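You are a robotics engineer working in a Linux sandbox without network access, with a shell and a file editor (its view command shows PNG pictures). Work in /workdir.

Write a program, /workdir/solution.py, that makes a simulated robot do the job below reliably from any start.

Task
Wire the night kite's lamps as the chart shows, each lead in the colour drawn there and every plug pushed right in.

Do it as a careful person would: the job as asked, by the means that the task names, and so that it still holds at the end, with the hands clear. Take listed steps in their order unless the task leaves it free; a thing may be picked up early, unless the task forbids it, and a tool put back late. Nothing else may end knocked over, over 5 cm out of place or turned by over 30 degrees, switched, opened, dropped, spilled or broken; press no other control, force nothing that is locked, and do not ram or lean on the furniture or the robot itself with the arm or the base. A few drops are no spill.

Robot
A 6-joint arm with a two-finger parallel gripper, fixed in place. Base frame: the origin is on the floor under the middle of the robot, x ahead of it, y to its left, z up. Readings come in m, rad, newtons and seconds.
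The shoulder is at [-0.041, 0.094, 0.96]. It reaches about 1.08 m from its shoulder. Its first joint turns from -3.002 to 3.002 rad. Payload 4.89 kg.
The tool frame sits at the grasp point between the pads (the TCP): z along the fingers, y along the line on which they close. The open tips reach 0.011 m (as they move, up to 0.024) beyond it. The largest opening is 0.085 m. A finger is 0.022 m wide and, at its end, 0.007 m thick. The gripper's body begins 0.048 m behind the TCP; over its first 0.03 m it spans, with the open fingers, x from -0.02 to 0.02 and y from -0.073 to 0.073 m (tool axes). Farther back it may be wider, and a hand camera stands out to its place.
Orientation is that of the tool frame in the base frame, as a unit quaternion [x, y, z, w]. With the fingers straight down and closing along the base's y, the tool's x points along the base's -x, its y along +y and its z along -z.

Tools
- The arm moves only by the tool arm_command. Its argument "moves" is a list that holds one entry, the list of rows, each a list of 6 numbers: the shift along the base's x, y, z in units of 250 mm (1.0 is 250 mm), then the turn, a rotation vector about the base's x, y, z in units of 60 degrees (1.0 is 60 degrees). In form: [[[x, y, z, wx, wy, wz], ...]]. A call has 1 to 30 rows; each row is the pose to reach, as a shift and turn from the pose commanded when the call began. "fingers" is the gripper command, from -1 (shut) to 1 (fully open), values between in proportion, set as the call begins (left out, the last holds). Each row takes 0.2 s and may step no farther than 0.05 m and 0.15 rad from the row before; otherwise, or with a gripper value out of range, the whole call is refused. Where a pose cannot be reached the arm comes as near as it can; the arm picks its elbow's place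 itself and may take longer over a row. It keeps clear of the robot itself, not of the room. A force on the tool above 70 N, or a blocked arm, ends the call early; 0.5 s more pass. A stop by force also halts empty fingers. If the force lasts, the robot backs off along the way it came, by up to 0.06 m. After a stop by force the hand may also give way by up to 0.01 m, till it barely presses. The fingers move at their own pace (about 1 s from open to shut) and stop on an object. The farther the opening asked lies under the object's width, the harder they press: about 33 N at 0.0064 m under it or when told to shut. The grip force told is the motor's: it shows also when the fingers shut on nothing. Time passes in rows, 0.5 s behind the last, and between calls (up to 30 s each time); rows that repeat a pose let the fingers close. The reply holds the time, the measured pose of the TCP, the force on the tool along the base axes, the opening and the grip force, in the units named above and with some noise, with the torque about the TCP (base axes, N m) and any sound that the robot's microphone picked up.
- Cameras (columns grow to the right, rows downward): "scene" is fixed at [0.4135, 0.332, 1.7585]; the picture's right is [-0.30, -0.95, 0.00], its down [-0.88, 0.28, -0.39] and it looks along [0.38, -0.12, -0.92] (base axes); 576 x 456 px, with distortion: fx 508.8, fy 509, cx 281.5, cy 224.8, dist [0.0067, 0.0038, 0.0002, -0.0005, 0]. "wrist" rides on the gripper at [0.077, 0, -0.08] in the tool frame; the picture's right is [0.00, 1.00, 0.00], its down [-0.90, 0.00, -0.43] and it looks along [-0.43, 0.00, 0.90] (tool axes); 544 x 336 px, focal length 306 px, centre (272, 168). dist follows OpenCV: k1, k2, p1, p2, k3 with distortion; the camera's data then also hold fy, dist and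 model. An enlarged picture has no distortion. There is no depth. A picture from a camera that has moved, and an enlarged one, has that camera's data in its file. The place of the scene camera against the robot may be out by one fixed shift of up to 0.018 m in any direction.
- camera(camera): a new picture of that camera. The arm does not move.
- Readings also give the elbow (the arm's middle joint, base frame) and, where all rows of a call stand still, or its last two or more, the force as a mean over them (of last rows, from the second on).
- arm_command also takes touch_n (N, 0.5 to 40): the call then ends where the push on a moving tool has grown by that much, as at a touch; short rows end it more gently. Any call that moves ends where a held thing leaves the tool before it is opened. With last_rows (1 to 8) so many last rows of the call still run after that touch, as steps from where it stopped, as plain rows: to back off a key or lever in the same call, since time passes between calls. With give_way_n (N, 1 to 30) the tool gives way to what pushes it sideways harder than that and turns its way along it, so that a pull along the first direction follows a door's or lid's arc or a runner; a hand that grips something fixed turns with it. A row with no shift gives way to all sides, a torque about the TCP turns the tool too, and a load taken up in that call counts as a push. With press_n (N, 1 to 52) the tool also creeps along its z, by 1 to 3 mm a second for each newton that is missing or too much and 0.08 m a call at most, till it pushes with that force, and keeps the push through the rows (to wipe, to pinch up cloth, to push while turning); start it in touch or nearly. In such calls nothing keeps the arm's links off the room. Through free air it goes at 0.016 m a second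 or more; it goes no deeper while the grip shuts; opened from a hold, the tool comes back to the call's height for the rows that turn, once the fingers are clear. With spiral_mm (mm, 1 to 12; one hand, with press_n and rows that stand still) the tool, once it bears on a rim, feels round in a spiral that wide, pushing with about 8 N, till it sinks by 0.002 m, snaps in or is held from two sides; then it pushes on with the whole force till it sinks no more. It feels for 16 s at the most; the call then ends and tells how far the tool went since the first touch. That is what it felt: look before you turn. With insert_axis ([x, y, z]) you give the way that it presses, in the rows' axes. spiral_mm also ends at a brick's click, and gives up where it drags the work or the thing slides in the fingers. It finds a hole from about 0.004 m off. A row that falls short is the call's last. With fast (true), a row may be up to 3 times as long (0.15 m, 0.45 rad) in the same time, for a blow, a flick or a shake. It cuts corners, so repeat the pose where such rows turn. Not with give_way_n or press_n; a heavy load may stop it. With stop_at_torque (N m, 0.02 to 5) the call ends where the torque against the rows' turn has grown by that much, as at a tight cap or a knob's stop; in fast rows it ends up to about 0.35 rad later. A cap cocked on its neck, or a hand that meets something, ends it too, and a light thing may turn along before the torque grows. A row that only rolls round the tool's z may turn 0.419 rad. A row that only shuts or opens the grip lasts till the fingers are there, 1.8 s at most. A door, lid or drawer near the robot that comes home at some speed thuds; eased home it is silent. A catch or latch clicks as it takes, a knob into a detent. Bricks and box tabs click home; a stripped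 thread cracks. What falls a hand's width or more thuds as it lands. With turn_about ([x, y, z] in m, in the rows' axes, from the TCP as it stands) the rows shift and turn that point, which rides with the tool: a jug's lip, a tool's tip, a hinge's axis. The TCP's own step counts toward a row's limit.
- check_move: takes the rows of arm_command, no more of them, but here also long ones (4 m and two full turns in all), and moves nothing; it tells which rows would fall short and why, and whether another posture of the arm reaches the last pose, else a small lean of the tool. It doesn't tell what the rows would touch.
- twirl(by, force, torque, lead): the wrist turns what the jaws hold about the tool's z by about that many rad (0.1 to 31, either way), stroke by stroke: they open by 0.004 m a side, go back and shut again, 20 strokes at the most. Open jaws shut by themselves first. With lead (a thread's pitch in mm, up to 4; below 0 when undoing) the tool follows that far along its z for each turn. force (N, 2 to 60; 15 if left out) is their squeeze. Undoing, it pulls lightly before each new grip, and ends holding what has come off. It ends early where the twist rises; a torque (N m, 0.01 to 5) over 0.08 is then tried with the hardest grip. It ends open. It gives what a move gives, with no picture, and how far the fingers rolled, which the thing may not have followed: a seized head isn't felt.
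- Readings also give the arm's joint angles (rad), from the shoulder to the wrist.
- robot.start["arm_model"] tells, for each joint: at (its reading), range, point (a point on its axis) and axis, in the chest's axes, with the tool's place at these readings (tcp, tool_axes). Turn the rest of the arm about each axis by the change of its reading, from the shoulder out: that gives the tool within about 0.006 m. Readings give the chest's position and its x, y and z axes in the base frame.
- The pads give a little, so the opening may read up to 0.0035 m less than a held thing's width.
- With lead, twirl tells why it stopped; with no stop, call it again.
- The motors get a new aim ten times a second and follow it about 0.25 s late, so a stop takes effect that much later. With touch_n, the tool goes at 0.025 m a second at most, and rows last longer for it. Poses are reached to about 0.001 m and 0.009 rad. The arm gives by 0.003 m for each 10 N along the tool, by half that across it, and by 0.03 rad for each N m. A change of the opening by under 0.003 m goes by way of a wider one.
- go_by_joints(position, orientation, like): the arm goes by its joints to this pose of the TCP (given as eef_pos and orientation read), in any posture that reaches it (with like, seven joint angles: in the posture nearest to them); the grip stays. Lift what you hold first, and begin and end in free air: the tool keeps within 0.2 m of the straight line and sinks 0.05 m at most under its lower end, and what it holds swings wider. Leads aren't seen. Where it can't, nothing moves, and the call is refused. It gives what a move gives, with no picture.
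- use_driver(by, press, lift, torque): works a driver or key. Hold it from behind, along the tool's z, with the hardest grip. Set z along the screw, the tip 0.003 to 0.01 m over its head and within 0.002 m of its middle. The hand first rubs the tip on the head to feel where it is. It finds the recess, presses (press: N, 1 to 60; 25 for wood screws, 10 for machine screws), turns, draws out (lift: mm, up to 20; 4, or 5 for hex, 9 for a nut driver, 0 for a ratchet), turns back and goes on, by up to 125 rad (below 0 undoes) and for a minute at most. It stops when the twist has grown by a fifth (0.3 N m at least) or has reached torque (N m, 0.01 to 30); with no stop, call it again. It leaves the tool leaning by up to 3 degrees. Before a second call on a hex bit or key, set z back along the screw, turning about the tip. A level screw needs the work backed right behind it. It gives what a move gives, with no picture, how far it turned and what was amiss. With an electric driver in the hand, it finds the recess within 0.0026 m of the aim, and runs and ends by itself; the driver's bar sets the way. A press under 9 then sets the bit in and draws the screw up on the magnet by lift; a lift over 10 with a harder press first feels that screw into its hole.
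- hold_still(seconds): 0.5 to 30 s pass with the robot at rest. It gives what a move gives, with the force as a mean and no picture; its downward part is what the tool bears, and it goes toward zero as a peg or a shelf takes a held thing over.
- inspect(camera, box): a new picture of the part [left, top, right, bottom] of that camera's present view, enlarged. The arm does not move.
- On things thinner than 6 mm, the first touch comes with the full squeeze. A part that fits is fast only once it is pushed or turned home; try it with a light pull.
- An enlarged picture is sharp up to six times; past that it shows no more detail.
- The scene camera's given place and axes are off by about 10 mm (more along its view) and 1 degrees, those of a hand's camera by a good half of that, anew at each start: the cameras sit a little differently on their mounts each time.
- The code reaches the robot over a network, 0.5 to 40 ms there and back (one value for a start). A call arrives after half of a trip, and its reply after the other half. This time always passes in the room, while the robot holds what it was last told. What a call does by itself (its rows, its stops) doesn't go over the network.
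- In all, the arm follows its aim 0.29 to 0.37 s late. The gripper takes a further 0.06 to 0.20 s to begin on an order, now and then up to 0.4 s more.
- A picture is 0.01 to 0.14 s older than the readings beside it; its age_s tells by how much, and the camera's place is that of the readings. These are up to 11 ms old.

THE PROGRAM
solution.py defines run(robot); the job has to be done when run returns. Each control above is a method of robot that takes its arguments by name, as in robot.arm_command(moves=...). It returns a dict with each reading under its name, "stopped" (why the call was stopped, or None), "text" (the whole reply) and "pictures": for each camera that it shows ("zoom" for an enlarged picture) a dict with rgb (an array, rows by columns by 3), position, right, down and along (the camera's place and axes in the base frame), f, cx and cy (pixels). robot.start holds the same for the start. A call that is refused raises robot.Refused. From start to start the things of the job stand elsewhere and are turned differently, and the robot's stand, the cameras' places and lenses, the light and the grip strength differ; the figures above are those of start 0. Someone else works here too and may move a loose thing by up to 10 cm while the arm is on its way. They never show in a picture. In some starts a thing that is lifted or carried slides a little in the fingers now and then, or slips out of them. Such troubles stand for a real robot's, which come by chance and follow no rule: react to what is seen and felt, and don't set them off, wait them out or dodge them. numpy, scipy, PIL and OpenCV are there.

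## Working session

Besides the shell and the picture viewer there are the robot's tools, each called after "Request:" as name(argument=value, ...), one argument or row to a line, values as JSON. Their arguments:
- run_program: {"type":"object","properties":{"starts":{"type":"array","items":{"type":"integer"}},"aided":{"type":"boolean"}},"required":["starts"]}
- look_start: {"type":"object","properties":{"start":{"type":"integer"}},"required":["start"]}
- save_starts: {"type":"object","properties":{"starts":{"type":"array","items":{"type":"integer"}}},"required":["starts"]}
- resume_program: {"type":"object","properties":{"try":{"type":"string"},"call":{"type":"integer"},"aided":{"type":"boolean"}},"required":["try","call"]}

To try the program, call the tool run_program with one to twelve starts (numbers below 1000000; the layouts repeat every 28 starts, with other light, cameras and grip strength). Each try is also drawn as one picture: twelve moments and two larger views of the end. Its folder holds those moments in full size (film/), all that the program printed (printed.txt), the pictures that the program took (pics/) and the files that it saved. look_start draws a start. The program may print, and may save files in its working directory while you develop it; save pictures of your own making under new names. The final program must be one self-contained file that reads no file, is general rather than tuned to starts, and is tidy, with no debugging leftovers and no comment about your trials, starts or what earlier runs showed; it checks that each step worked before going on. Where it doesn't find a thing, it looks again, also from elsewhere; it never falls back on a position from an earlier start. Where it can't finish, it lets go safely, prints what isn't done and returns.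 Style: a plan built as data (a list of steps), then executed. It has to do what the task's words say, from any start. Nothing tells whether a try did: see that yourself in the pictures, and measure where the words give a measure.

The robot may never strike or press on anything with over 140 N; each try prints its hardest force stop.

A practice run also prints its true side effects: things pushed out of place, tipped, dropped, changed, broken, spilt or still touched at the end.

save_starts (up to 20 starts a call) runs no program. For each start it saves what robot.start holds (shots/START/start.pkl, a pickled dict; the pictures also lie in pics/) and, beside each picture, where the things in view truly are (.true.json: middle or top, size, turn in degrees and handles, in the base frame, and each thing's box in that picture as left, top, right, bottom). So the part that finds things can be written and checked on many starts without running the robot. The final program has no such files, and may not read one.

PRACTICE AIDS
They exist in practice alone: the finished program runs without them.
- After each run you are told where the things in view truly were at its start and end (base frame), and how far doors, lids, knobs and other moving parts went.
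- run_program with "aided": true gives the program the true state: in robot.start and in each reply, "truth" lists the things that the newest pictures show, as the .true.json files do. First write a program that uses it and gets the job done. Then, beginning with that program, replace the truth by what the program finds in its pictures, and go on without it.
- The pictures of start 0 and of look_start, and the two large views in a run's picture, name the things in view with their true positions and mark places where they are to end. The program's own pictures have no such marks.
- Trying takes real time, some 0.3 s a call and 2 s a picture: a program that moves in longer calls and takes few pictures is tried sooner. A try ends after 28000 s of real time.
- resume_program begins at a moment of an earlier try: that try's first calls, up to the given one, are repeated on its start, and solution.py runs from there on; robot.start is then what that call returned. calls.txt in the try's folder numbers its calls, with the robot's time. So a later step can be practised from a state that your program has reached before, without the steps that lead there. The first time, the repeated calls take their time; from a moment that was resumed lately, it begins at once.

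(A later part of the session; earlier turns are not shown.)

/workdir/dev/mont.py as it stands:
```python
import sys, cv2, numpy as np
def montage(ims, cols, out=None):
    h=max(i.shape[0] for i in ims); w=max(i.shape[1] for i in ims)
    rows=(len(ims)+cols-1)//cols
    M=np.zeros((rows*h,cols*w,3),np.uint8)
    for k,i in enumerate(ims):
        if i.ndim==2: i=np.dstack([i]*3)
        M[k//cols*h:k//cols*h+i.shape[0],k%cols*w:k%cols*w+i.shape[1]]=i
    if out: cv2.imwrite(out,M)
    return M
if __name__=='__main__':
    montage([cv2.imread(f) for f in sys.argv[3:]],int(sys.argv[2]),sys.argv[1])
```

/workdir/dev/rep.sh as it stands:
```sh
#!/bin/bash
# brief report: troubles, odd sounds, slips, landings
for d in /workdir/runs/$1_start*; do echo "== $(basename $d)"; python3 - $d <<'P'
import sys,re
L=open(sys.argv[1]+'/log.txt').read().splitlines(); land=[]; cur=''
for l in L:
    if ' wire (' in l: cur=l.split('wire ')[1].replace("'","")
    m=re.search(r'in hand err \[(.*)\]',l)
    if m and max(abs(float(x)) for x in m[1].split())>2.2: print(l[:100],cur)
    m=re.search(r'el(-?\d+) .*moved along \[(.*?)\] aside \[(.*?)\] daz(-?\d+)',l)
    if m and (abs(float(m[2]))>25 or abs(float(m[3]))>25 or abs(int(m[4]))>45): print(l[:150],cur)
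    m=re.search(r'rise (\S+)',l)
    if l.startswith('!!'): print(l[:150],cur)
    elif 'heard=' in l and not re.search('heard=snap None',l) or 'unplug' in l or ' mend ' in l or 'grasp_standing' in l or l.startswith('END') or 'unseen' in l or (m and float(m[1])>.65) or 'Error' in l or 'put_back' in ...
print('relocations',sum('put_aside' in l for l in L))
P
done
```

```bash
cd /workdir; dev/rep.sh 028 2>&1 | cut -c1-220 | head -120; cat dev/debug.py
```

```text
== 028_start84
      #94 heard=None row 12 touch F=[0.7, -0.7, 0.2] w=0.0127 
      #95 heard=None None F=[2.1, 1.3, 5.6] w=0.0127 [-0.0018, 0.0047, -0.0023]
!! #95 push_home: the plug did not go into left IN (white, A, left IN)
#96 t287 r367 put_back 
   #224 look_closely -> yellow [148.5 167.5 6.5] az24 el-0 m0.93 err [0.2 -0.7 -0.4] moved along [-26.4] aside [-60.2] daz-66 (yellow, C, nose IN)
   #269 look_closely -> green [18.5 223.4 11.7] az89 el-25 m0.93 err [0.2 0.0 -0.2] moved along [-26.7] aside [-0.4] daz36 (green, left OUT, left tip IN)
!! forced right tip IN (green, right OUT, right tip IN)
#352 t1023 r1166 mend right tip IN 0.0
#352 t1023 r1166 grasp_standing ('right tip IN', 0.0)
      #357 heard=pop None F=[0.7, 0.3, -0.2] w=0.013 
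END real 1265 in calls 1006 sim 1130.7 plugged 12 troubles 1
relocations 2
== 028_start85
   #231 look_closely -> green [32.9 206.1 11.5] az83 el-25 m0.93 err [-0.1 0.3 -0.7] moved along [-29.8] aside [-6.8] daz38 (green, left OUT, left tip IN)
   #315 look_closely -> green [56.1 -174.2 11.4] az-74 el-26 m0.89 err ? moved along [-27.9] aside [14.8] daz-44 (green, right OUT, right tip IN)
!! forced left tip IN (green, right OUT, right tip IN)
#331 t918 r1049 mend left tip IN 0.0
#331 t918 r1049 grasp_standing ('left tip IN', 0.0)
      #336 heard=pop None F=[0.2, 0.4, 0.4] w=0.0126 
END real 1169 in calls 906 sim 1037.1 plugged 12 troubles 0
relocations 3
== 028_start86
   #209 look_closely -> yellow [126.3 -141.1 6.5] az-61 el0 m0.88 err [-0.1 0.6 -0.5] moved along [-27.1] aside [17.8] daz21 (yellow, C, nose IN)
   #313 look_closely -> green [87.8 -179.4 6.5] az-3 el-0 m0.89 err ? moved along [2.1] aside [25.8] daz27 (green, right OUT, right tip IN)
!! forced left tip IN (green, right OUT, right tip IN)
#330 t932 r1056 mend left tip IN 0.0
#330 t932 r1056 grasp_standing ('left tip IN', 0.0)
      #335 heard=pop None F=[0.2, -0.6, 0.6] w=0.0129 
END real 1175 in calls 917 sim 1052.9 plugged 12 troubles 0
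relocations 3
== 028_start87
   #250 look_closely -> green [-6.6 180.5 6.5] az86 el-0 m0.88 err [-0.3 -0.6 -0.5] moved along [-77.6] aside [-16.5] daz26 (green, left OUT, left tip IN)
!! #250 plug_second_end: the green lead's second plug can't be grasped (green, left OUT, left tip IN)
!! #263 plug_second_end: the green lead's second plug can't be grasped (green, left OUT, left tip IN)
#267 t735 r824 take_lead_back unplug left OUT
#267 t735 r824 grasp_standing ('left OUT', 0.0)
      #272 heard=pop None F=[0.0, -1.5, 0.2] w=0.0128 
   #347 look_closely -> green [89.6 -172.5 6.5] az-2 el0 m0.90 err ? moved along [0.2] aside [32.8] daz28 (green, right OUT, right tip IN)
!! forced left IN (green, right OUT, right tip IN)
#364 t1009 r1096 mend left IN 0.0
#364 t1009 r1096 grasp_standing ('left IN', 0.0)
      #369 heard=pop None F=[0.3, 0.5, 0.1] w=0.0127 
END real 1204 in calls 920 sim 1115.0 plugged 12 troubles 2
relocations 3
== 028_start88
   #43 look_closely -> red [6.5 184.8 8.5] az111 el-8 m0.90 err [0.0 0.0 -0.7] moved along [-33.6] aside [11.7] daz28 (red, POWER, BATTERY)
   #101 look_at_seat -> left IN rise 1.0 err [-0.2 0.1 -1.7] | 97@130:1.0 99@60:1.6 101@180:1.0
#101 t271 r341 mend left IN 1.0
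#101 t271 r341 grasp_standing ('left IN', np.float64(0.0010000000000000026))
      #106 heard=None row 5: touch F=[0.7, 0.1, 1.0] w=0.0126 
   #266 look_closely -> green [41.9 -192.2 11.1] az-75 el-26 m0.90 err ? moved along [-31.3] aside [8.0] daz-37 (green, right OUT, right tip IN)
!! forced left IN (green, right OUT, right tip IN)
#280 t768 r859 mend left IN 0.0
#280 t768 r859 grasp_standing ('left IN', 0.0)
      #285 heard=pop None F=[0.0, 0.6, 0.4] w=0.0126 
END real 987 in calls 760 sim 885.0 plugged 12 troubles 0
relocations 0
== 028_start89
   #234 look_closely -> green [13.6 201.5 6.5] az87 el0 m0.90 err [0.2 -0.5 -0.8] moved along [-49.2] aside [-23.2] daz27 (green, left OUT, left tip IN)
!! forced right IN (green, right OUT, right tip IN)
#298 t845 r992 mend right IN 0.0
#298 t845 r992 grasp_standing ('right IN', 0.0)
      #303 heard=pop None F=[0.4, 0.2, 0.8] w=0.0126 
END real 1100 in calls 842 sim 952.2 plugged 12 troubles 0
relocations 1
== 028_start90
   #232 look_closely -> green [12.4 212.0 11.5] az95 el-26 m0.91 err [0.7 -0.2 -1.0] moved along [-40.8] aside [-17.2] daz35 (green, left OUT, left tip IN)
!! forced right tip IN (green, right OUT, right tip IN)
#292 t827 r940 mend right tip IN 0.0
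#292 t827 r940 grasp_standing ('right tip IN', 0.0)
      #297 heard=pop None F=[0.3, 0.8, 0.7] w=0.0127 
END real 1073 in calls 808 sim 956.5 plugged 12 troubles 0
relocations 1
== 028_start91
   #47 look_closely -> red [92.9 200.3 11.3] az85 el-28 m0.93 err [-0.5 0.5 -0.6] moved along [6.3] aside [-27.3] daz17 (red, POWER, BATTERY)
   #87 look_closely -> white [132.9 111.9 6.5] az13 el0 m0.87 err [0.6 0.1 -0.4] moved along [-34.2] aside [-4.6] daz-25 (white, A, left IN)
   #229 look_closely -> green [23.0 213.6 6.5] az81 el0 m0.90 err [0.5 -0.3 -0.4] moved along [-31.8] aside [-9.9] daz29 (green, left OUT, left tip IN)
!! #257 pick: the green plug is not as it was seen before (green, right OUT, right tip IN)
   #307 look_closely -> green [38.5 -157.2 9.3] az-30 el-18 m0.91 err ? moved along [-55.3] aside [33.6] daz7 (green, right OUT, right tip IN)
!! #307 plug_second_end: the green lead's second plug can't be grasped (green, right OUT, right tip IN)
!! #320 plug_second_end: the green lead's second plug can't be grasped (green, right OUT, right tip IN)
#324 t885 r1023 take_lead_back unplug right OUT
#324 t885 r1023 grasp_standing ('right OUT', 0.0)
      #329 heard=pop None F=[-0.3, -0.2, -0.2] w=0.0127 
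   #344 look_closely -> green [-3.6 -187.1 8.7] az-73 el-11 m0.92 err ? moved along [-73.1] aside [26.0] daz-5 (green, right OUT, right tip IN)
!! forced BATTERY (green, right OUT, right tip IN)
#360 t983 r1120 mend BATTERY 0.0
#360 t983 r1120 grasp_standing ('BATTERY', 0.0)
      #365 heard=pop None F=[0.1, -0.3, 0.4] w=0.0129 
END real 1229 in calls 914 sim 1097.3 plugged 12 troubles 3
relocations 2
== 028_start92
   #87 look_closely -> white [145.8 91.9 6.5] az0 el0 m0.87 err [0.1 -0.2 -1.3] moved along [-33.8] aside [-6.3] daz-30 (white, A, left IN)
   #209 look_closely -> green [42.2 188.0 6.5] az68 el-0 m0.85 err [0.1 -0.6 -1.3] moved along [-33.5] aside [-10.6] daz30 (green, left OUT, left tip IN)
   #227 look_at_seat -> left tip IN rise 0.8 err [-1.0 -1.3 -1.3] | 221@120:- 223@90:0.4 225@150:0.8 227@-150:1.4
#227 t641 r739 mend left tip IN 0.8
#227 t641 r739 grasp_standing ('left tip IN', np.float64(0.0008000000000000021))
      #232 heard=None row 4: touch F=[-0.1, 0.1, 1.5] w=0.0128 
   #268 look_closely -> green [37.6 -186.0 6.5] az-72 el-0 m0.83 err ? moved along [-38.5] aside [10.6] daz-35 (green, right OUT, right tip IN)
      #276 heard=None row 9: touch F=[0.8, 0.2, -4.1] w=0.013 
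      #277 heard=snap stopped in row 3: it sank and bears again, or is held from two sides; the commanded pose i F=[-0.8, 0.0, 1.9] w=0.013 [-0.0001, -0.0007, -0.0027]
!! forced nose IN (green, right OUT, right tip IN)
#287 t784 r879 mend nose IN 0.0
#287 t784 r879 grasp_standing ('nose IN', 0.0)
      #292 heard=pop None F=[-0.4, 0.8, -0.6] w=0.0127 
   #349 look_at_seat -> left tip IN rise 1.4 err [-1.0 -1.3 -1.3] | 337@120:- 339@90:- 341@61:- 343@-150:1.4 345@-90:1.4 347@-30:- 349@-0:-
#349 t885 r995 mend left tip IN 1.4
#349 t885 r995 grasp_standing ('left tip IN', np.float64(0.001400000000000002))
      #355 heard=pop None F=[0.8, -0.6, -0.9] w=0.0127 
   #413 look_at_seat -> left tip IN rise 0.8 err [-0.0 -0.3 -1.3] | 409@120:0.8 411@59:-0.2 413@-150:1.0
#413 t1002 r1103 mend left tip IN 0.8
#413 t1002 r1103 grasp_standing ('left tip IN', np.float64(0.0008000000000000021))
      #418 heard=pop None F=[-0.7, 0.0, 0.0] w=0.0125 
   #433 look_at_seat -> left tip IN rise 0.8 err [-1.0 -1.3 -0.3] | 425@100:- 427@60:- 429@150:0.8 431@-150:1.0 433@-91:0.8
   #452 look_at_seat -> right tip IN rise 1.2 err ? | 442@-160:0.8 444@-90:- 446@-60:- 448@-31:- 450@150:1.2 452@91:2.0
#452 t1077 r1171 mend right tip IN 1.2
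#452 t1077 r1171 grasp_standing ('right tip IN', np.float64(0.0012000000000000023))
      #458 heard=None row 4: touch F=[-2.7, -1.5, 1.1] w=0.0134 
END real 1269 in calls 961 sim 1188.3 plugged 12 troubles 0


# ======== DEV ONLY
import pickle, time, traceback, gzip, os
np.set_printoptions(precision=4, suppress=True, linewidth=170)
OPT = dict(snaps=True, give_up=14, resume=None, offset=None, grips=True, hang=0)
#OPT#
_L = open("log.txt", "w"); _T0 = time.time()
def log(*a): print(*a, file=_L, flush=True)
def mm(v): return "[" + " ".join(f"{1000 * x:.1f}" for x in np.atleast_1d(v)) + "]"
class GiveUp(BaseException): pass
class _Spy:
    def __init__(s, r): s.r, s.start, s.n, s.truth, s.t, s.np, s.W, s.Refused, s.troubles, s.busy = r, r.start, 0, [], 0, 0, None, r.Refused, 0, 0
    def __getattr__(s, name):
        f = getattr(s.r, name)
        if not callable(f): return f
        def g(**k):
            t = time.time(); s.n += 1; out = f(**k); s.busy += time.time() - t
            if out.get("pictures"):
                s.np += 1; s.truth = out.get("truth") or []
                if isinstance(s.truth, dict): s.truth = s.truth.get("things", [])
            if "time" in out: s.t = out["time"]
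            if name == "arm_command" and (out.get("heard") or out["stopped"] or "press_n" in k) and not (out.get("heard") == "snap" and "changed by as much" in str(out["stopped"])):
                st = str(out["stopped"]); st = st[11:17] + " touch" if "changed by as much" in st else st[:90]
                log(f"      #{s.n} heard={out.get('heard')} {st} F={out['contact_force']} w={out['gripper_width']}", out.get("the tool went since the first touch") if "press_n" in k else "")
            return out
        return g
    def true(s, plug):
        c = [np.array(t["centre"]) for t in s.truth if t["name"] == plug.colour + " plug"]
        c = min(c, key=lambda p: np.linalg.norm(p - plug.centre), default=None)
        return "err " + mm(plug.centre - c) if c is not None and np.linalg.norm(c - plug.centre) < 0.03 else "err ?"
    def snap(s, tag, wide=False):
        if not OPT["snaps"]: return
        sc = s.scene; v = View(sc, sc["position"], camera_axes(sc)); k = s.W.world.kite
        p = v.project(k.to_base([0.02, 0, 0.03])); h = v.focal[0] * (0.42 if wide else 0.25) / v.depth(k.origin)
        box = [max(p[0] - 1.26 * h, 0), max(p[1] - h, 0), min(p[0] + 1.26 * h, v.size[0]), min(p[1] + h, v.size[1])]
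        im = s.inspect(camera="scene", box=[int(b) for b in box])["pictures"]["zoom"]["rgb"]
        cv2.imwrite(f"snap_{s.n:03d}_{tag}.jpg", im[..., ::-1])
def _plain(x):
    if isinstance(x, (list, tuple, set)): return type(x)(_plain(y) for y in x)
    if type(x) is dict: return {k: _plain(v) for k, v in x.items()}
    if callable(x): return None
    if isinstance(x, View): return {"@": "View", **vars(x), "cache": {}}
    if isinstance(x, World): return {"@": "World", **{k: _plain(v) for k, v in vars(x).items() if k not in ("grid", "fittings")}}
    if isinstance(x, (Plug, Kite, Grasp, Chart)): return {"@": type(x).__name__, **_plain(vars(x))}
    return x
def _rich(x):
    if isinstance(x, (list, tuple, set)): return type(x)(_rich(y) for y in x)
    if type(x) is dict:
        d = {k: _rich(v) for k, v in x.items() if k != "@"}
        if "@" not in x: return d
        c = globals()[x["@"]]; o = World(d["kite"]) if c is World else c.__new__(c); o.__dict__.update(d); return o
    return x
VIEWS = []
def dump(W, tag, extra=None):
    st = {k: v for k, v in vars(W).items() if k not in ("robot", "arm", "eyes")}
    with gzip.open(f"state_{W.robot.n:03d}_{tag}.pk", "wb", 1) as f:
        pickle.dump(_plain(dict(worker=st, aim=W.arm.aim, pose=W.arm.pose, opening=W.arm.opening, mount=W.eyes.mount_error, gains=W.eyes.gains, extra=extra, truth=W.robot.truth)), f)
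def _pl(W, p): return f"{p.colour} {mm(W.world.kite.to_kite(p.centre))} az{np.degrees(bearing(p.axis)):.0f} el{np.degrees(np.arcsin(p.axis[2])):.0f} m{p.match:.2f}"
def _gr(g):
    h = g.held
    return f"phi{np.degrees(np.arctan2(h.axis[0], h.axis[2])):.0f} yaw{np.degrees(bearing(-g.pose[1][:, 0])):.0f} open{g.opening * 1000:.0f} cost{g.cost:.1f}"
def _wrap(name, before=None, after=None):
    f = getattr(Worker, name)
    def g(W, *a, **k):
        R = W.robot; R.W = W
        if before:
            r = before(W, *a, **k)
            if r is not None: log(f"#{R.n} t{R.t:.0f} r{time.time() - _T0:.0f} {name}", r)
        try: out = f(W, *a, **k)
        except Trouble as e:
            if not getattr(e, "told", 0):
                e.told = 1; log(f"!! #{R.n} {name}: {e}"); R.troubles += 1
                if W.world: dump(W, "trouble", dict(args=a, views=VIEWS[-3:])); R.snap("trouble", True)
            raise
        except Exception as e:
            if not getattr(e, "told", 0):
                e.told = 1; log("!! Error", traceback.format_exc()[-1500:]); R.troubles += 1; dump(W, "trouble", dict(args=a, views=VIEWS[-3:]))
            raise
        if after:
            r = after(W, out, *a, **k)
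            if r: log(f"   #{R.n} {name} ->", r)
        return out
    setattr(Worker, name, g)
_look = Eyes.look
def _look2(s, *a): v = _look(s, *a); VIEWS.append(v); del VIEWS[:-3]; return v
Eyes.look = _look2
_shoot = Eyes.shoot; META = {}
def _shoot2(s, *a): o = _shoot(s, *a); META[s.robot.n] = (o.tcp, o.opening); pickle.dump(META, open("shots.pk", "wb")); return o
Eyes.shoot = _shoot2
_cl = choose_layout
def choose_layout(*a):
    L = _cl(*a); log("   layout", L and f"{L.first} yaw{np.degrees(L.yaw):.0f} way{np.degrees(bearing(L.trailing.axis)):.0f} cost{L.cost:.1f}"); return L
def _wire(W, *a):
    if W.robot.troubles >= OPT["give_up"]: raise GiveUp
    if a[0] in OPT.get("cable", ()): OPT["cable"].remove(a[0]); W.mishaps[a[0]] = 2
    dump(W, "wire"); return a
def _grip(W, socket, yaw):
    if OPT["grips"]:
        p = W.held.placed(W.arm.pose); v = W.eyes.look(p.centre, 0.065); e = W.robot.true(p)
        with gzip.open(f"grip_{W.robot.n:03d}.pk", "wb", 1) as f: pickle.dump(_plain((v, W.held, W.robot.truth, W.world.seated(socket, ""))), f)
        log(f"   #{W.robot.n} in hand {e}")
    if OPT["offset"] is not None:
        o = OPT["offset"][len(W.world.plugged) % len(OPT["offset"])]; log("   offset", o)
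        W.held.centre = W.held.centre + np.array(o) / 1000 @ W.arm.aim[1]
def _stand(W, o, s):
    return None if o is None else f"{s} rise {o * 1000:.1f} {W.robot.true(W.world.seated(s, W.world.plugged[s]))}"
def _others(W, near):
    W.robot.camera(camera="scene"); R = W.robot
    c = [np.array(t["centre"]) for t in R.truth if t["name"] == near.colour + " plug"]
    return min(c, key=lambda p: np.linalg.norm(p - near.centre), default=np.zeros(3))
def _hang(W, o, goal, *a, **k):
    if len(k.get("load", ())) and OPT.get("hang", 1):
        out = []
        for dt in (1.0, 0.5):
            W.robot.hold_still(seconds=dt); pose = W.arm.pose; h = W.held.placed(pose); tip = h.centre + hanging_tip(W.held, pose[1]) + PLUG_HALF * UP
            lean = bearing((tip - h.centre)); out.append(mm((_others(W, Plug(h.colour, tip, UP)) - tip) @ rot_z(lean)))
        return f"hang {h.colour} el{np.degrees(np.arcsin(h.axis[2])):.0f} " + " ".join(out)
_wrap("travel", None, _hang)
def _landed(W, o, *a):
    p = list(W.world.trailing.values())[-1]; R = W.robot
    c = min([np.array(t["centre"]) for t in R.truth if t["name"] == p.colour + " plug"], key=lambda c: np.linalg.norm(c - p.centre), default=np.zeros(3))
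    return "landed " + mm((c - p.centre) @ rot_z(bearing(p.axis)))
_wrap("plug_first_end", None, _landed); _wrap("find_trailing")
_wrap("wire", _wire)
_wrap("check"); _wrap("check_all", lambda W: dump(W, "check") or "all"); _wrap("search")
_wrap("find_kite", None, lambda W, o: f"{mm(W.world.kite.origin)} mount {mm(W.eyes.mount_error)}")
_wrap("study_chart")
_wrap("survey", None, lambda W, o, *a: " ".join(p.colour[0] + mm(W.world.kite.to_kite(p.centre)[:2]) for p in o) or "nothing")
_wrap("look_closely", None, lambda W, o, r, *a: f"{_pl(W, o)} {W.robot.true(o)} moved along {mm((o.centre - r.centre) @ r.axis)} aside {mm(np.cross(r.axis, o.centre - r.centre)[2])} daz{np.degrees(wrap(bearing(o.axis) - bearing(r.axis))):.0f}")
_wrap("pick", None, lambda W, o, p, g: f"{_gr(g)} w{W.arm.opening} grip{W.arm.reading['grip_force']}")
RISES = []
_sfh = Scout.seat_from_here
def _sfh2(W, s):
    n = W.robot.n; r = _sfh(W, s)
    if W.robot.n > n: RISES.append(f"{W.robot.n}@{np.degrees(bearing(camera_place(W.arm.pose) - W.world.kite.socket(s))):.0f}:" + ("-" if r is None else f"{r * 1000:.1f}"))
    return r
Scout.seat_from_here = _sfh2
def _seen(): o = " ".join(RISES); RISES.clear(); return " | " + o
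_wrap("look_at_seat", None, lambda W, o, s: (_stand(W, o, s) or s + " unseen") + _seen())
_wrap("grasp_standing", lambda W, *a: a)
_wrap("push_home", _grip, lambda W, o, s, y: f"{s} yaw{np.degrees(y):.0f} off {mm(W.held.placed(W.arm.pose).centre - W.world.seated(s, '').centre)}")
_wrap("let_go", None, lambda W, o, *a: W.robot.snap("letgo"))
_wrap("recover", lambda W: f"held={bool(W.held)} anchor={W.anchor} w={W.arm.opening}")
_wrap("pick_cable", lambda W, c: c, lambda W, o, c: f"w{W.arm.opening} z{W.arm.pose[0][2]}"); _wrap("take_lead_back", lambda W, s: "unplug " + s); _wrap("mend", lambda W, s, r: f"{s} {r * 1000:.1f}"); _wrap("put_aside", lambda W: ""); _wrap("put_back", lambda W: "")
for _n in ("hoist", "lay", "plug_second_end", "take_loose_lead", "park"): _wrap(_n)
_run = run
def run(robot):
    spy = _Spy(robot)
    spy.scene = robot.start["pictures"]["scene"] if not OPT["resume"] else spy.camera(camera="scene")["pictures"]["scene"]
    try:
        if OPT["resume"]:
            st = _rich(pickle.load(gzip.open(OPT["resume"])))
            spy.start = spy.hold_still(seconds=0.5); W = spy.W = Worker(spy); W.__dict__.update(st["worker"]); W.eyes.mount_error, W.eyes.gains = st["mount"], st["gains"]
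            execute(make_plan(W, [("red", "POWER", "BATTERY"), ("white", "B", "right IN"), ("yellow", "C", "nose IN"), ("white", "A", "left IN"), ("green", "right OUT", "right tip IN"), ("green", "left OUT", "left tip IN")]), W)
        else: _run(spy)
    except GiveUp: print("gave up")
    except Exception: log(traceback.format_exc()); print(traceback.format_exc()[-400:])
    spy.snap("end")
    log("END real", round(time.time() - _T0), "in calls", round(spy.busy), "sim", spy.t, "plugged", len(spy.W.world.plugged), "troubles", spy.troubles)
```

```bash
cd /workdir; for s in 92 88; do echo == $s; grep -E "find_kite|look_at_seat|push_home ->|provoked" runs/028_start$s/log.txt | cut -c1-200; done; cat parts/55_eyes.py
```

```text
== 92
   #14 find_kite -> [580.8 180.1 739.2] mount [3.3 -4.2 -1.5 -10.6 -0.2 -9.8]
   #36 push_home -> POWER yaw50 off [0.5 -0.1 -0.4]
   #55 push_home -> BATTERY yaw0 off [1.0 0.0 -0.3]
   #61 look_at_seat -> BATTERY rise 0.0 err [-0.2 -0.3 -0.3] | 59@180:0.4 61@119:0.0
   #80 push_home -> A yaw70 off [0.0 0.3 -0.5]
   provoked
   #96 push_home -> left IN yaw-70 off [0.5 -0.7 0.8]
   #104 look_at_seat -> left IN rise 0.2 err [-0.5 -0.2 -0.3] | 100@110:- 102@90:0.2 104@150:0.4
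   #122 push_home -> B yaw80 off [0.3 -0.2 -0.6]
   #138 push_home -> right IN yaw50 off [0.1 0.5 4.4]
   #144 look_at_seat -> right IN rise -0.2 err [0.2 -0.2 -0.3] | 142@-130:-0.2 144@-60:0.2
   #163 push_home -> nose IN yaw-90 off [0.1 0.0 -0.6]
   #178 push_home -> C yaw100 off [-0.1 -0.2 0.1]
   #184 look_at_seat -> C rise -0.2 err [0.1 1.1 -0.3] | 182@-80:-0.2 184@-30:0.2
   #202 push_home -> left OUT yaw-20 off [0.4 0.3 -0.5]
   #217 push_home -> left tip IN yaw-60 off [1.0 0.3 2.8]
   #227 look_at_seat -> left tip IN rise 0.8 err [-1.0 -1.3 -1.3] | 221@120:- 223@90:0.4 225@150:0.8 227@-150:1.4
   #242 look_at_seat -> left tip IN rise -0.8 err [-1.0 -1.3 -1.3] | 236@110:- 238@90:- 240@60:-0.8 242@150:0.6
   #261 push_home -> right OUT yaw30 off [-0.1 0.1 -0.4]
   #277 push_home -> right tip IN yaw80 off [-0.7 -0.1 2.1]
   #287 look_at_seat -> right tip IN rise 0.2 err ? | 281@-99:- 283@-60:- 285@-120:0.2 287@-180:0.4
   #294 push_home -> nose IN yaw-110 off [0.5 -0.3 0.1]
   #300 look_at_seat -> nose IN rise 0.4 err [-0.2 0.6 -0.3] | 298@71:0.4 300@150:0.6
   #308 look_at_seat -> POWER rise -0.2 err [-0.4 0.1 -0.3] | 302@180:- 304@-150:0.0 306@-90:- 308@-60:-0.2
   #313 look_at_seat -> A rise 0.2 err [-0.2 -0.9 -0.3] | 309@-53:0.4 311@-120:- 313@-150:0.2
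   #318 look_at_seat -> B rise -0.2 err [-0.1 0.1 -0.3] | 314@-159:0.0 316@-90:- 318@-60:-0.2
   #321 look_at_seat -> C rise -0.4 err [0.1 0.1 -0.3] | 319@-54:-0.4 321@-120:-0.4
   #324 look_at_seat -> BATTERY rise -0.4 err [-0.2 -0.3 -0.3] | 322@-96:-0.4 324@-149:-0.2
   #328 look_at_seat -> nose IN rise -0.6 err [-0.2 0.6 -0.3] | 326@-121:-0.4 328@-60:-0.6
   #332 look_at_seat -> left IN rise 0.2 err [-0.5 -0.2 -0.3] | 330@-90:0.2 332@-150:0.4
   #335 look_at_seat -> left OUT rise 0.4 err [0.2 -0.2 -1.3] | 333@-139:0.4 335@150:0.4
   #349 look_at_seat -> left tip IN rise 1.4 err [-1.0 -1.3 -1.3] | 337@120:- 339@90:- 341@61:- 343@-150:1.4 345@-90:1.4 347@-30:- 349@-0:-
   #358 push_home -> left tip IN yaw20 off [0.6 0.4 1.4]
   #364 look_at_seat -> left tip IN rise 0.2 err [-0.0 -0.3 -1.3] | 362@-160:0.6 364@-90:0.2
   #370 look_at_seat -> right IN rise -0.2 err [0.2 -0.2 -0.3] | 366@-119:-0.2 368@-59:- 370@-31:0.6
   #373 look_at_seat -> right OUT rise 0.2 err ? | 371@-13:0.6 373@-90:0.2
   #376 look_at_seat -> right tip IN rise 0.4 err ? | 374@-80:0.6 376@-150:0.4
   #382 look_at_seat -> POWER rise -0.2 err [-0.4 0.1 -0.3] | 378@-90:- 380@-60:-0.2 382@-150:0.0
   #387 look_at_seat -> A rise 0.2 err [-0.2 -0.9 -0.3] | 383@-158:0.2 385@-90:- 387@-60:0.2
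   #390 look_at_seat -> B rise -0.4 err [-0.1 0.1 -0.3] | 388@-54:-0.4 390@-120:0.0
   #393 look_at_seat -> C rise -0.4 err [0.1 0.1 -0.3] | 391@-125:0.2 393@-60:-0.4
   #396 look_at_seat -> BATTERY rise 0.0 err [-0.2 -0.3 -0.3] | 394@-49:0.0 396@-120:0.2
   #400 look_at_seat -> nose IN rise -0.4 err [-0.2 0.6 -0.3] | 398@-120:0.0 400@-60:-0.4
   #404 look_at_seat -> left IN rise 0.2 err [-0.5 -0.2 -0.3] | 402@-90:0.2 404@-150:0.4
   #407 look_at_seat -> left OUT rise 0.4 err [0.2 -0.2 -1.3] | 405@-139:0.4 407@150:0.4
   #413 look_at_seat -> left tip IN rise 0.8 err [-0.0 -0.3 -1.3] | 409@120:0.8 411@59:-0.2 413@-150:1.0
   #421 push_home -> left tip IN yaw-80 off [0.9 0.6 1.1]
   #433 look_at_seat -> left tip IN rise 0.8 err [-1.0 -1.3 -0.3] | 425@100:- 427@60:- 429@150:0.8 431@-150:1.0 433@-91:0.8
   #437 look_at_seat -> right IN rise -0.2 err [0.2 -0.2 -0.3] | 435@-121:-0.2 437@-60:0.2
   #441 look_at_seat -> right OUT rise 0.0 err ? | 439@-89:0.0 441@-150:0.0
   #452 look_at_seat -> right tip IN rise 1.2 err ? | 442@-160:0.8 444@-90:- 446@-60:- 448@-31:- 450@150:1.2 452@91:2.0
   #466 look_at_seat -> right tip IN rise -0.2 err ? | 462@-111:- 464@-90:-0.2 466@-150:-0.2
   #472 look_at_seat -> POWER rise -0.2 err [-0.4 0.1 -0.3] | 468@-90:- 470@-60:-0.2 472@-149:0.4
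   #477 look_at_seat -> A rise 0.2 err [-0.2 -0.9 -0.3] | 473@-158:0.6 475@-90:- 477@-60:0.2
   #480 look_at_seat -> B rise -0.4 err [-0.1 0.1 -0.3] | 478@-53:-0.4 480@-120:-0.2
   #483 look_at_seat -> C rise -0.2 err [0.1 0.1 -0.3] | 481@-125:-0.2 483@-60:-0.2
   #486 look_at_seat -> BATTERY rise 0.0 err [-0.2 -0.3 -0.3] | 484@-49:0.0 486@-120:0.2
   #490 look_at_seat -> nose IN rise -0.2 err [-0.2 0.6 -0.3] | 488@-121:0.0 490@-60:-0.2
   #494 look_at_seat -> left IN rise 0.2 err [-0.5 -0.2 -0.3] | 492@-90:0.2 494@-149:0.2
   #497 look_at_seat -> left OUT rise 0.2 err [0.2 -0.2 -1.3] | 495@-138:0.2 497@150:0.6
   #513 look_at_seat -> left tip IN rise -0.6 err [-1.0 -1.3 -0.3] | 499@120:- 501@90:- 503@60:-0.8 505@-150:1.0 507@-90:- 509@-60:- 511@-30:- 513@0:-0.6
   #517 look_at_seat -> right IN rise 0.2 err [0.2 -0.2 -0.3] | 515@-60:0.4 517@-120:0.2
   #520 look_at_seat -> right OUT rise 0.2 err ? | 518@-129:0.2 520@-60:0.4
   #523 look_at_seat -> right tip IN rise 0.0 err ? | 521@-41:0.2 523@-120:0.0
== 88
   #14 find_kite -> [731.0 230.2 739.8] mount [-6.1 -2.2 10.3 5.4 -1.3 -8.1]
   #36 push_home -> POWER yaw50 off [0.3 -0.0 0.2]
   #52 push_home -> BATTERY yaw0 off [0.5 -0.2 -0.4]
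   #58 look_at_seat -> BATTERY rise -0.2 err [-0.0 0.0 0.3] | 56@180:0.0 58@-120:-0.2
   #77 push_home -> A yaw70 off [-0.3 -1.0 -1.0]
   provoked
   #93 push_home -> left IN yaw-50 off [-0.1 -0.2 2.7]
   #101 look_at_seat -> left IN rise 1.0 err [-0.2 0.1 -1.7] | 97@130:1.0 99@60:1.6 101@180:1.0
   #112 look_at_seat -> left IN rise 0.0 err [-0.2 0.1 0.3] | 110@110:0.0 112@59:0.0
   #131 push_home -> B yaw80 off [0.2 -0.0 -0.1]
   #147 push_home -> right IN yaw70 off [-0.0 -0.0 3.0]
   #153 look_at_seat -> right IN rise -0.4 err [0.1 0.1 0.3] | 151@-110:-0.2 153@-30:-0.4
   #173 push_home -> nose IN yaw-90 off [0.1 0.1 0.0]
   #188 push_home -> C yaw100 off [0.3 -0.1 -0.4]
   #194 look_at_seat -> C rise -0.8 err [0.1 0.2 0.3] | 192@-80:-0.4 194@-30:-0.8
   #212 push_home -> left OUT yaw-20 off [0.4 -0.0 -1.2]
   #231 push_home -> left tip IN yaw-80 off [0.6 0.2 -0.4]
   #239 look_at_seat -> left tip IN rise 0.0 err [-0.5 0.0 0.3] | 235@100:- 237@60:0.0 239@149:0.6
   #259 push_home -> right OUT yaw20 off [-0.0 0.3 -0.6]
   #274 push_home -> right tip IN yaw80 off [0.0 -0.6 -0.8]
   #280 look_at_seat -> right tip IN rise 0.2 err ? | 278@-100:0.6 280@180:0.2
   #287 push_home -> left IN yaw0 off [0.4 -0.2 0.1]
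   #293 look_at_seat -> left IN rise 0.0 err [-0.2 0.1 0.3] | 291@-180:0.0 293@119:0.4
   #298 look_at_seat -> POWER rise 0.0 err [-0.2 0.2 0.3] | 294@129:- 296@90:0.0 298@150:0.0
   #303 look_at_seat -> A rise 0.2 err [-0.1 0.2 0.3] | 299@143:0.2 301@90:- 303@60:0.2
   #306 look_at_seat -> B rise 0.0 err [0.0 0.2 0.3] | 304@65:0.0 306@120:0.0
   #309 look_at_seat -> C rise -0.2 err [0.1 0.2 0.3] | 307@116:0.2 309@60:-0.2
   #316 look_at_seat -> BATTERY rise -0.2 err [-0.0 0.0 0.3] | 310@31:- 312@61:- 314@90:-0.2 316@150:0.0
   #320 look_at_seat -> nose IN rise 0.0 err [-0.1 0.4 0.3] | 318@119:0.0 320@-150:0.0
   #324 look_at_seat -> left IN rise -0.2 err [-0.2 0.1 0.3] | 322@-150:-0.2 324@150:0.0
   #331 look_at_seat -> left OUT rise -0.6 err [-0.3 0.1 0.3] | 325@168:-0.4 327@90:- 329@60:- 331@-120:-0.6
   #334 look_at_seat -> left tip IN rise -0.8 err [-0.5 0.0 0.3] | 332@-106:-0.8 334@-180:0.4
   #338 look_at_seat -> right IN rise -0.6 err [0.1 0.1 0.3] | 336@150:-0.6 338@90:-0.2
   #343 look_at_seat -> right OUT rise -0.2 err ? | 339@90:- 341@60:-0.2 343@120:0.0
   #348 look_at_seat -> right tip IN rise -0.2 err ? | 344@108:0.0 346@30:- 348@179:-0.2


# ---------------------------------------------------------------- the hand's camera

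def looking_at(target, distance, yaw, slant, over_fingers=0.0):
    """The tool pose whose camera sees the target from that far, slanting from straight down.

    The target shows at an angle over the picture's middle, away from the fingers.
    """
    axes = hand(yaw, np.arcsin(0.43) - slant - over_fingers)
    sight = CAMERA_AXES @ [0, -np.sin(over_fingers), np.cos(over_fingers)]
    return target - axes @ (CAMERA_AT + distance * sight), axes


def viewpoints(obstacles, target, distance, opening, yaws=range(-150, 181, 30), slants=(5, 20, 35, 50)):
    """Free poses from which the camera sees the target, each with its cost."""
    poses = [looking_at(target, distance, *np.radians(angles), 0.15) for angles in product(yaws, slants)]
    return [(cost, pose) for pose in poses if (cost := obstacles.cost(pose, opening)) < 4]


def effort(start, end):
    return np.abs(joints_for(*end, strict=False) - joints_for(*start, strict=False)).max()


def sight_on(plug, camera):
    """From which side of its length a camera sees the plug, and how nearly end on."""
    back, normal = unit(camera - plug.centre), plug.normal()
    return np.arctan2(back @ np.cross(plug.axis, normal), back @ normal), abs(back @ plug.axis)


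def camera_place(pose):
    return pose[0] + pose[1] @ CAMERA_AT


def stereo_pair(obstacles, plug, start, opening):
    """Two poses that see a plug from either side of its length."""
    options = []
    for cost, pose in viewpoints(obstacles, plug.centre, 0.25, opening):
        side, end_on = sight_on(plug, camera_place(pose))
        steep = unit(camera_place(pose) - plug.centre)[2]
        options.append((cost + 4 * ramp(end_on, 0.4, 0.9) + 2 * ramp(steep, 0.8, 0.5), side, joints_for(*pose), pose))
    if not options:
        raise Trouble("the camera can't be brought to a plug")
    pair = min(product(options, repeat=2), key=lambda two: (
        two[0][0] + two[1][0] + 10 * ramp(abs(wrap(two[0][1] - two[1][1])), 0.9, 0)
        + np.abs(two[0][2] - two[1][2]).max() / 3))
    return sorted((option[3] for option in pair), key=lambda pose: effort(start, pose))


def well_seen(plug, views):
    """Whether two views pin the plug down."""
    (first, first_end_on), (second, second_end_on) = (sight_on(plug, view.position) for view in views)
    whole = all(view.sees(np.array([[plug.at(-0.03), plug.at(0.025)]])).all() for view in views)
    return whole and abs(wrap(first - second)) > 0.5 and max(first_end_on, second_end_on) < 0.8


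@dataclass
class Shot:
    picture: dict
    tcp: np.ndarray
    opening: float


class Eyes:
    """Takes pictures with the hand's camera and learns how that camera sits on its mount."""

    def __init__(self, robot, arm):
        self.robot, self.arm = robot, arm
        self.mount_error, self.gains = np.zeros(6), np.ones(3)
        self.lens = self.view(self.shoot())

    def shoot(self, box=None):
        if box is None:
            picture = self.robot.camera(camera="wrist")["pictures"]["wrist"]
        else:
            picture = self.robot.inspect(camera="wrist", box=[int(edge) for edge in box])["pictures"]["zoom"]
        return Shot(picture, self.arm.pose[0], self.arm.opening)

    def placed(self, shot, mount_error):
        """Place and axes of the camera, and axes of the tool, when the shot was taken."""
        given = camera_axes(shot.picture)
        tool = given @ CAMERA_AXES.T
        return shot.tcp + tool @ (CAMERA_AT + mount_error[:3]), given @ rotation(mount_error[3:]), tool

    def view(self, shot):
        position, axes, tool = self.placed(shot, self.mount_error)
        view = View(shot.picture, position, axes)
        view.gains = self.gains
        for corners in finger_blocks(shot.opening):
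            outline = view.project(shot.tcp + corners.reshape(-1, 3) @ tool.T)
            cv2.fillConvexPoly(view.hidden, cv2.convexHull(np.int32(np.clip(outline, -9999, 9999))), 1)
        view.hidden = cv2.dilate(view.hidden, np.ones((int(view.focal[0] / 120) * 2 + 1,) * 2))
        return view

    def before_lens(self, point):
        position, axes = self.arm.pose
        return ((point - position) @ axes - CAMERA_AT - self.mount_error[:3]) @ CAMERA_AXES

    def has_in_view(self, point):
        local = self.before_lens(point)
        return (np.abs(local[:2]) + 0.025 < local[2] * self.lens.size / 2 / self.lens.focal).all()

    def look(self, at, span):
        """An enlarged view that shows span metres of the picture's height round a point."""
        local = self.before_lens(at)
        half = self.lens.size / 2 * np.clip(self.lens.focal[0] * span / local[2] / self.lens.size[1], 1 / 6, 1)
        middle = np.clip(local[:2] / local[2] * self.lens.focal + self.lens.centre, half, self.lens.size - half)
        return self.view(self.shoot([*(middle - half), *(middle + half)]))

    def look_wide(self):
        """The whole view at twice the size, put together from four enlarged ones."""
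        width, height = self.lens.size // 2
        shots = [[self.shoot([x, y, x + width, y + height]) for x in (0, width)] for y in (0, height)]
        rgb = np.vstack([np.hstack([shot.picture["rgb"] for shot in row]) for row in shots])
        return self.view(Shot({**shots[0][0].picture, "rgb": rgb}, shots[0][0].tcp, shots[0][0].opening))

    def calibrate(self, shots, kite):
        """Fits the camera's mount and the kite's pose to the sockets' rings; returns the kite, or None."""
        for slack in (0.012, 0.004, 0.002):
            views = [self.view(shot) for shot in shots]
            seen = [(view, name, pixel) for view, name in product(views, SOCKETS)
                    if (pixel := find_ring(view, kite.socket(name), slack)) is not None]
            if len(seen) < 5 * len(shots):
                return None

            def misfit(values):
                trial = Kite(values[6:9], values[9])
                for view, shot in zip(views, shots):
                    view.position, view.axes, _ = self.placed(shot, values[:6])
                errors = [view.project(trial.socket(name)) - pixel for view, name, pixel in seen]
                return np.r_[np.concatenate(errors), values[:6] * 20]

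            guess = np.r_[self.mount_error, kite.origin, kite.yaw]
            fit = least_squares(misfit, guess, loss="cauchy", f_scale=0.5, x_scale=0.001)
            self.mount_error, kite = fit.x[:6], Kite(fit.x[6:9], fit.x[9])
        return kite if np.median(np.abs(fit.fun)) < 0.4 else None
```

```bash
cd /workdir; grep -n "def foot_height" -A40 parts/*.py | cut -d- -f3- | head -80; cat parts/20_kite.py; cat dev/seats.py dev/seats2.py
```

```text
parts/30_plugs.py:167:def foot_height(view, socket):
    """How far over the socket the lower edge of a plug's body shows, and how clearly."""
    step = 0.0002
    rises, sides = np.arange(-0.004, 0.016, step), bearing(view.position - socket) + np.linspace(-0.9, 0.9, 19)
    points = socket + rises[:, None, None] * UP + PLUG_RADIUS * np.array([heading(side) for side in sides])
    if not view.sees(points).all():
        return 0.0, 0.0
    light = np.log(view.sample(view.rgb.astype(np.float32), points).max(2) + 12)
    edge = np.quantile(ndimage.gaussian_filter1d(light, 1.5, axis=0, order=1), 0.3, axis=1) * 5
    best = edge.argmax()
    return rises[best], edge[best] - np.abs(edge[best + 8:best + 30]).max(initial=0)


# ---------------------------------------------------------------- the kite (x to its nose, y to its left)

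USUAL_TABLE_HEIGHT = 0.74
BOX_HEIGHT = 0.0225
RING_RADIUS = 0.0035
SAIL = np.array([[0.165, 0.0], [-0.117, 0.245], [-0.117, -0.245]])
SOCKETS = {
    "POWER": (0.0, 0.048), "A": (0.0, 0.016), "B": (0.0, -0.016), "C": (0.0, -0.048),
    "BATTERY": (-0.080, 0.0), "nose IN": (0.088, 0.011),
    "left IN": (-0.057, 0.074), "left OUT": (-0.057, 0.126), "left tip IN": (-0.086, 0.172),
    "right IN": (-0.057, -0.074), "right OUT": (-0.057, -0.126), "right tip IN": (-0.086, -0.172),
}
BOXES = [(-0.024, 0.016, -0.064, 0.064), (-0.102, -0.066, -0.036, 0.036), (0.068, 0.100, -0.024, 0.024),
         (-0.077, -0.045, 0.061, 0.139), (-0.077, -0.045, -0.139, -0.061),
         (-0.106, -0.074, 0.159, 0.207), (-0.106, -0.074, -0.207, -0.159)]
LAMPS = [(-0.061, 0.100), (-0.061, -0.100), (-0.090, 0.194), (-0.090, -0.194), (0.084, -0.011)]
LAMP_RADIUS = 0.0095
CLAMPS = [((0.022, 0.119 * side), (0.043, 0.142 * side)) for side in (1, -1)]


@dataclass
class Kite:
    origin: np.ndarray
    yaw: float

    @property
    def table(self):
        return self.origin[2]

    def to_base(self, points):
        return np.asarray(points, float) @ rot_z(self.yaw).T + self.origin

    def to_kite(self, points):
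        return (np.asarray(points, float) - self.origin) @ rot_z(self.yaw)

    def socket(self, name):
        return self.to_base([*SOCKETS[name], BOX_HEIGHT])


def find_sail(view):
    """The kite's rough pose from the dark blue of its sail, or None."""
    step, half = 0.004, 70
    xs, ys = np.arange(0.0, 1.4, step), np.arange(-0.7, 1.1, step)
    rgb = view.rgb.astype(np.float32) + 4
    blue = (rgb[..., 2] > 1.7 * rgb[..., 0]) & (rgb[..., 2] > 1.45 * rgb[..., 1])
    wood = (rgb[..., 0] > 1.4 * rgb[..., 2]) & (rgb[..., 1] > 1.1 * rgb[..., 2])
    votes = view.sample(blue.astype(np.float32) - wood, plane_grid(xs, ys, USUAL_TABLE_HEIGHT))
    best, found = 0.3, None
    for yaw in np.radians(np.arange(-180, 180, 3)):
        corners = SAIL @ rot_z(yaw)[:2, :2].T / step + half
        inside = cv2.fillPoly(np.zeros((2 * half + 1,) * 2, np.float32), [np.int32(corners[:, ::-1] * 16)], 1, shift=4)
        rim = cv2.dilate(inside, np.ones((7, 7))) - inside
        match = cv2.filter2D(votes, -1, (inside - rim) / (inside + rim).sum(), borderType=cv2.BORDER_CONSTANT)
        row, column = np.unravel_index(match.argmax(), match.shape)
        if match[row, column] > best:
            best, found = match[row, column], Kite(np.array([xs[row], ys[column], USUAL_TABLE_HEIGHT]), yaw)
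    return found


def ring_match(view, points, step):
    """How well a socket's bright ring fits at each point of a level grid."""
    offsets = np.arange(-round(0.006 / step), round(0.006 / step) + 1) * step
    ring = np.exp(-((np.hypot(*np.meshgrid(offsets, offsets)) - RING_RADIUS) / 0.0008) ** 2).astype(np.float32)
    grey = view.sample(view.rgb.astype(np.float32).mean(2), points)
    grey += np.random.default_rng(0).normal(0, 1, grey.shape).astype(np.float32)
    match = np.pad(cv2.matchTemplate(grey, ring, cv2.TM_CCOEFF_NORMED), len(offsets) // 2)
    return match * view.sees(points)


def find_sockets(view, rough):
    """The kite's pose at which the pattern of its sockets fits the rings in the view, or None."""
    step, slack = 0.0005, 80
    xs, ys = np.arange(-0.17, 0.17, step), np.arange(-0.25, 0.25, step)
    match = ring_match(view, rough.to_base(plane_grid(xs, ys, BOX_HEIGHT)), step)
    match = cv2.GaussianBlur(cv2.dilate(np.clip(match - 0.4, 0, 0.4), np.ones((11, 11))), (0, 0), 2)
    best, found = 6 * 0.3, None
    for yaw in np.radians(np.arange(-7, 7, 0.5)):
        cells = np.int32((np.array(list(SOCKETS.values())) @ rot_z(yaw)[:2, :2].T - [xs[0], ys[0]]) / step)
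        total = sum(match[r - slack:r + slack, c - slack:c + slack] for r, c in cells)
        row, column = np.unravel_index(total.argmax(), total.shape)
        if total[row, column] > best:
            best = total[row, column]
            found = Kite(rough.to_base([(row - slack) * step, (column - slack) * step, 0]), rough.yaw + yaw)
    return found


def find_ring(view, near, slack):
    """The pixel of the socket's ring that lies within slack of a point, or None."""
    step = 0.00025
    offsets = np.arange(-slack - 0.006, slack + 0.006, step)
    grid = near + plane_grid(offsets, offsets, 0)
    match = ring_match(view, grid, step)
    row, column = np.unravel_index(match.argmax(), match.shape)
    if match[row, column] < 0.65:
        return None
    weight = np.clip(match[row - 3:row + 4, column - 3:column + 4] - 0.8 * match[row, column], 0, None)
    return view.project(np.tensordot(weight, grid[row - 3:row + 4, column - 3:column + 4], 2) / weight.sum())
exec(open('/workdir/dev/lib.py').read())
# all seat looks of some batches -> /tmp/seats.pk : (run, call, socket, colour, rise, err, view, kite)
out=[]
COL={'POWER':'red','BATTERY':'red','C':'yellow','nose IN':'yellow','A':'white','B':'white','left IN':'white','right IN':'white'}
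for run in sorted(sum([glob.glob(f'/workdir/runs/{b}_start*') for b in sys.argv[1:]],[])):
    R=Run(os.path.basename(run))
    for m in re.finditer(r'#(\d+) look_at_seat -> (.*?) rise (\S+) err (\[.*?\]|\?)',R.log):
        try: v=R.view(int(m[1]))
        except Exception as e: continue
        err=None if '?' in m[4] else np.array(m[4].strip('[]').split(),float)
        out.append((R.run,int(m[1]),m[2],COL.get(m[2],'green'),float(m[3]),err,vars(v),vars(R.kite)))
pickle.dump(out,open('/tmp/seats.pk','wb')); print(len(out))
exec(open('/workdir/dev/lib.py').read())
D=pickle.load(open('/tmp/seats.pk','rb'))
def mk(c,d): o=c.__new__(c); o.__dict__.update(d); return o
def strip(v,spot):
    side=unit(np.cross(UP,v.position-spot)); 
    z,y=np.meshgrid(np.arange(.036,-.012,-.00025),np.arange(-.016,.016,.00025),indexing='ij')
    return np.uint8(v.sample(v.rgb.astype(np.float32),spot+z[...,None]*UP+y[...,None]*side).clip(0,255))[...,::-1].copy()
```

```bash
cd /workdir; cat dev/crop.py; cat dev/lib.py | head -60; ls runs/028_start92/ | head -100 | tr '\n' ' '; ls runs/028_start92/pics | tail -5
```

```text
import sys,cv2,glob; sys.path.insert(0,'/workdir/dev')
from mont import montage
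# crop.py RUN n n n ... : central crops of snaps (or g<n> for grips / p<n> for wrist picture of call n)
exec(open('/workdir/dev/lib.py').read())
ims=[]; run=None
for a in sys.argv[1:]:
    if 'start' in a: run=a; R=None; continue
    if a[0]=='p':
        R=R or Run(run); im=cv2.resize(R.pic(int(a[1:]))['rgb'][...,::-1],(440,272),interpolation=cv2.INTER_AREA)
    else:
        f=glob.glob(f'/workdir/runs/{run}/snap_{int(a):03d}_*')[0]; im=cv2.imread(f)
        im=cv2.resize(im[140:340,125:450],(440,272),interpolation=cv2.INTER_CUBIC) if 'trouble' in f else im[95:367,70:510]
    im=im.copy(); cv2.putText(im,a,(4,16),0,.55,(255,0,255),2); ims.append(im)
montage(ims,min(3,len(ims)),'/workdir/v/a.png')
import glob,pickle,json,sys,time
sys.path.insert(0,'/workdir/dev')
from mont import montage
src=''.join(open(f).read() for f in sorted(glob.glob('/workdir/parts/*.py')))
open('/tmp/_parts.py','w').write(src)
exec(compile(src,'/tmp/_parts.py','exec'))
np.set_printoptions(precision=4,suppress=True,linewidth=150)
STARTS=(0,9,11,15,16,23,25)
def load(s):
    d=pickle.load(open(f'/workdir/runs/012_start{s}/data.pkl','rb'))
    e=Eyes.__new__(Eyes); e.mount_error=d['mount']; e.gains=np.ones(3); e.gains=white_balance(e.view(Shot(**d['cal'][0])))
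    return d,e,Kite(*d['kite'])
def truth(s):
    t=json.load(open(f'/workdir/shots/{s%28}/pics/000_scene.true.json'))
    return t['things']

def draw_plug(im,v,p,col=(255,0,255),k=1):
    side=unit(np.cross(p.axis,p.centre-v.position))
    pts=[p.at(s)+r*side for s,r in [(.013,.0065),(-.013,.0065),(-.013,-.0065),(.013,-.0065),(.013,0),(.023,0),(.013,0)]]
    cv2.polylines(im,[np.int32(((v.project(np.array(pts))+.5)*k-.5)*16)],True,col,1,cv2.LINE_AA,4)
def load13(s):
    d=pickle.load(open(f'/workdir/runs/013_start{s}/data.pkl','rb'))
    e=Eyes.__new__(Eyes); e.mount_error=d['mount']; e.gains=np.ones(3); e.gains=white_balance(e.view(Shot(**d['cal'][0])))
    return d,e,Kite(*d['kite'])
import gzip,os,re
_d=open('/workdir/dev/debug.py').read(); exec(_d[_d.index('def _rich'):_d.index('VIEWS = []')])
def state(run,n=None,tag=''):
    fs=[f for f in sorted(glob.glob(f'/workdir/runs/{run}/state_*{tag}.pk')) if n is None or int(f.split('_')[-2])<=n]
    return _rich(pickle.load(gzip.open(fs[-1])))
class Run:
    """views of a run's pictures, by call number"""
    def __init__(s,run):
        s.run=run; st=state(run); s.e=Eyes.__new__(Eyes); s.e.mount_error,s.e.gains=st['mount'],st['gains']; s.kite=st['worker']['world'].kite
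        s.log=open(f'/workdir/runs/{run}/log.txt').read(); s.meta={}
        f=f'/workdir/runs/{run}/shots.pk'
        if os.path.exists(f): s.meta=pickle.load(open(f,'rb'))
        else:
            f=sorted(glob.glob(f'/workdir/runs/{run}/grip_*'))[0]; v=_rich(pickle.load(gzip.open(f)))[0]; p=s.pic(int(f[-6:-3]))
            s.off=v.tool[0]-(np.array(p['position'])-camera_axes(p)@CAMERA_AXES.T@CAMERA_AT)
    def pic(s,n):
        ns=[int(l.split()[0]) for l in open(f'/workdir/runs/{s.run}/calls.txt') if l.split()[-1] in('inspect','camera')]
        fs=sorted(glob.glob(f'/workdir/runs/{s.run}/pics/*.png'),key=lambda f:int(os.path.basename(f).split('_')[0]))[2:]; assert len(fs)==len(ns),(len(fs),len(ns))
        f=fs[ns.index(n)]; p=json.load(open(f[:-3]+'json')); p['rgb']=cv2.imread(f)[...,::-1]; return p
    def view(s,n,opening=.021):
        p=s.pic(n)
        if s.meta: return s.e.view(Shot(p,*s.meta[n]))
        return s.e.view(Shot(p,np.array(p['position'])-camera_axes(p)@CAMERA_AXES.T@CAMERA_AT+s.off,opening))
def wide(R,n):
    ps=[R.pic(k) for k in range(n-3,n+1)]
    return R.e.view(Shot({**ps[0],'rgb':np.vstack([np.hstack([p['rgb'] for p in r]) for r in (ps[:2],ps[2:])])},*R.meta[n-3]))
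calls.txt film film.png log.txt pics printed.txt shots.pk snap_039_letgo.jpg snap_058_letgo.jpg snap_083_letgo.jpg snap_099_letgo.jpg snap_125_letgo.jpg snap_141_letgo.jpg snap_166_letgo.jpg snap_181_letgo.jpg snap_205_letgo.jpg snap_220_letgo.jpg snap_235_letgo.jpg snap_264_letgo.jpg snap_280_letgo.jpg snap_297_letgo.jpg snap_361_letgo.jpg snap_424_letgo.jpg snap_461_letgo.jpg snap_525_end.jpg solution.py state_017_wire.pk state_061_wire.pk state_104_wire.pk state_144_wire.pk state_184_wire.pk state_242_wire.pk state_300_check.pk state_376_check.pk state_466_check.pk 570_zoom.png
572_zoom.json
572_zoom.png
574_zoom.json
574_zoom.png
```

```bash
cd /workdir; python dev/crop.py 028_start92 p374 p376 p442 p450 p452 p464 p343 p345 p503 424 461 525
```

```text
(no output)
```

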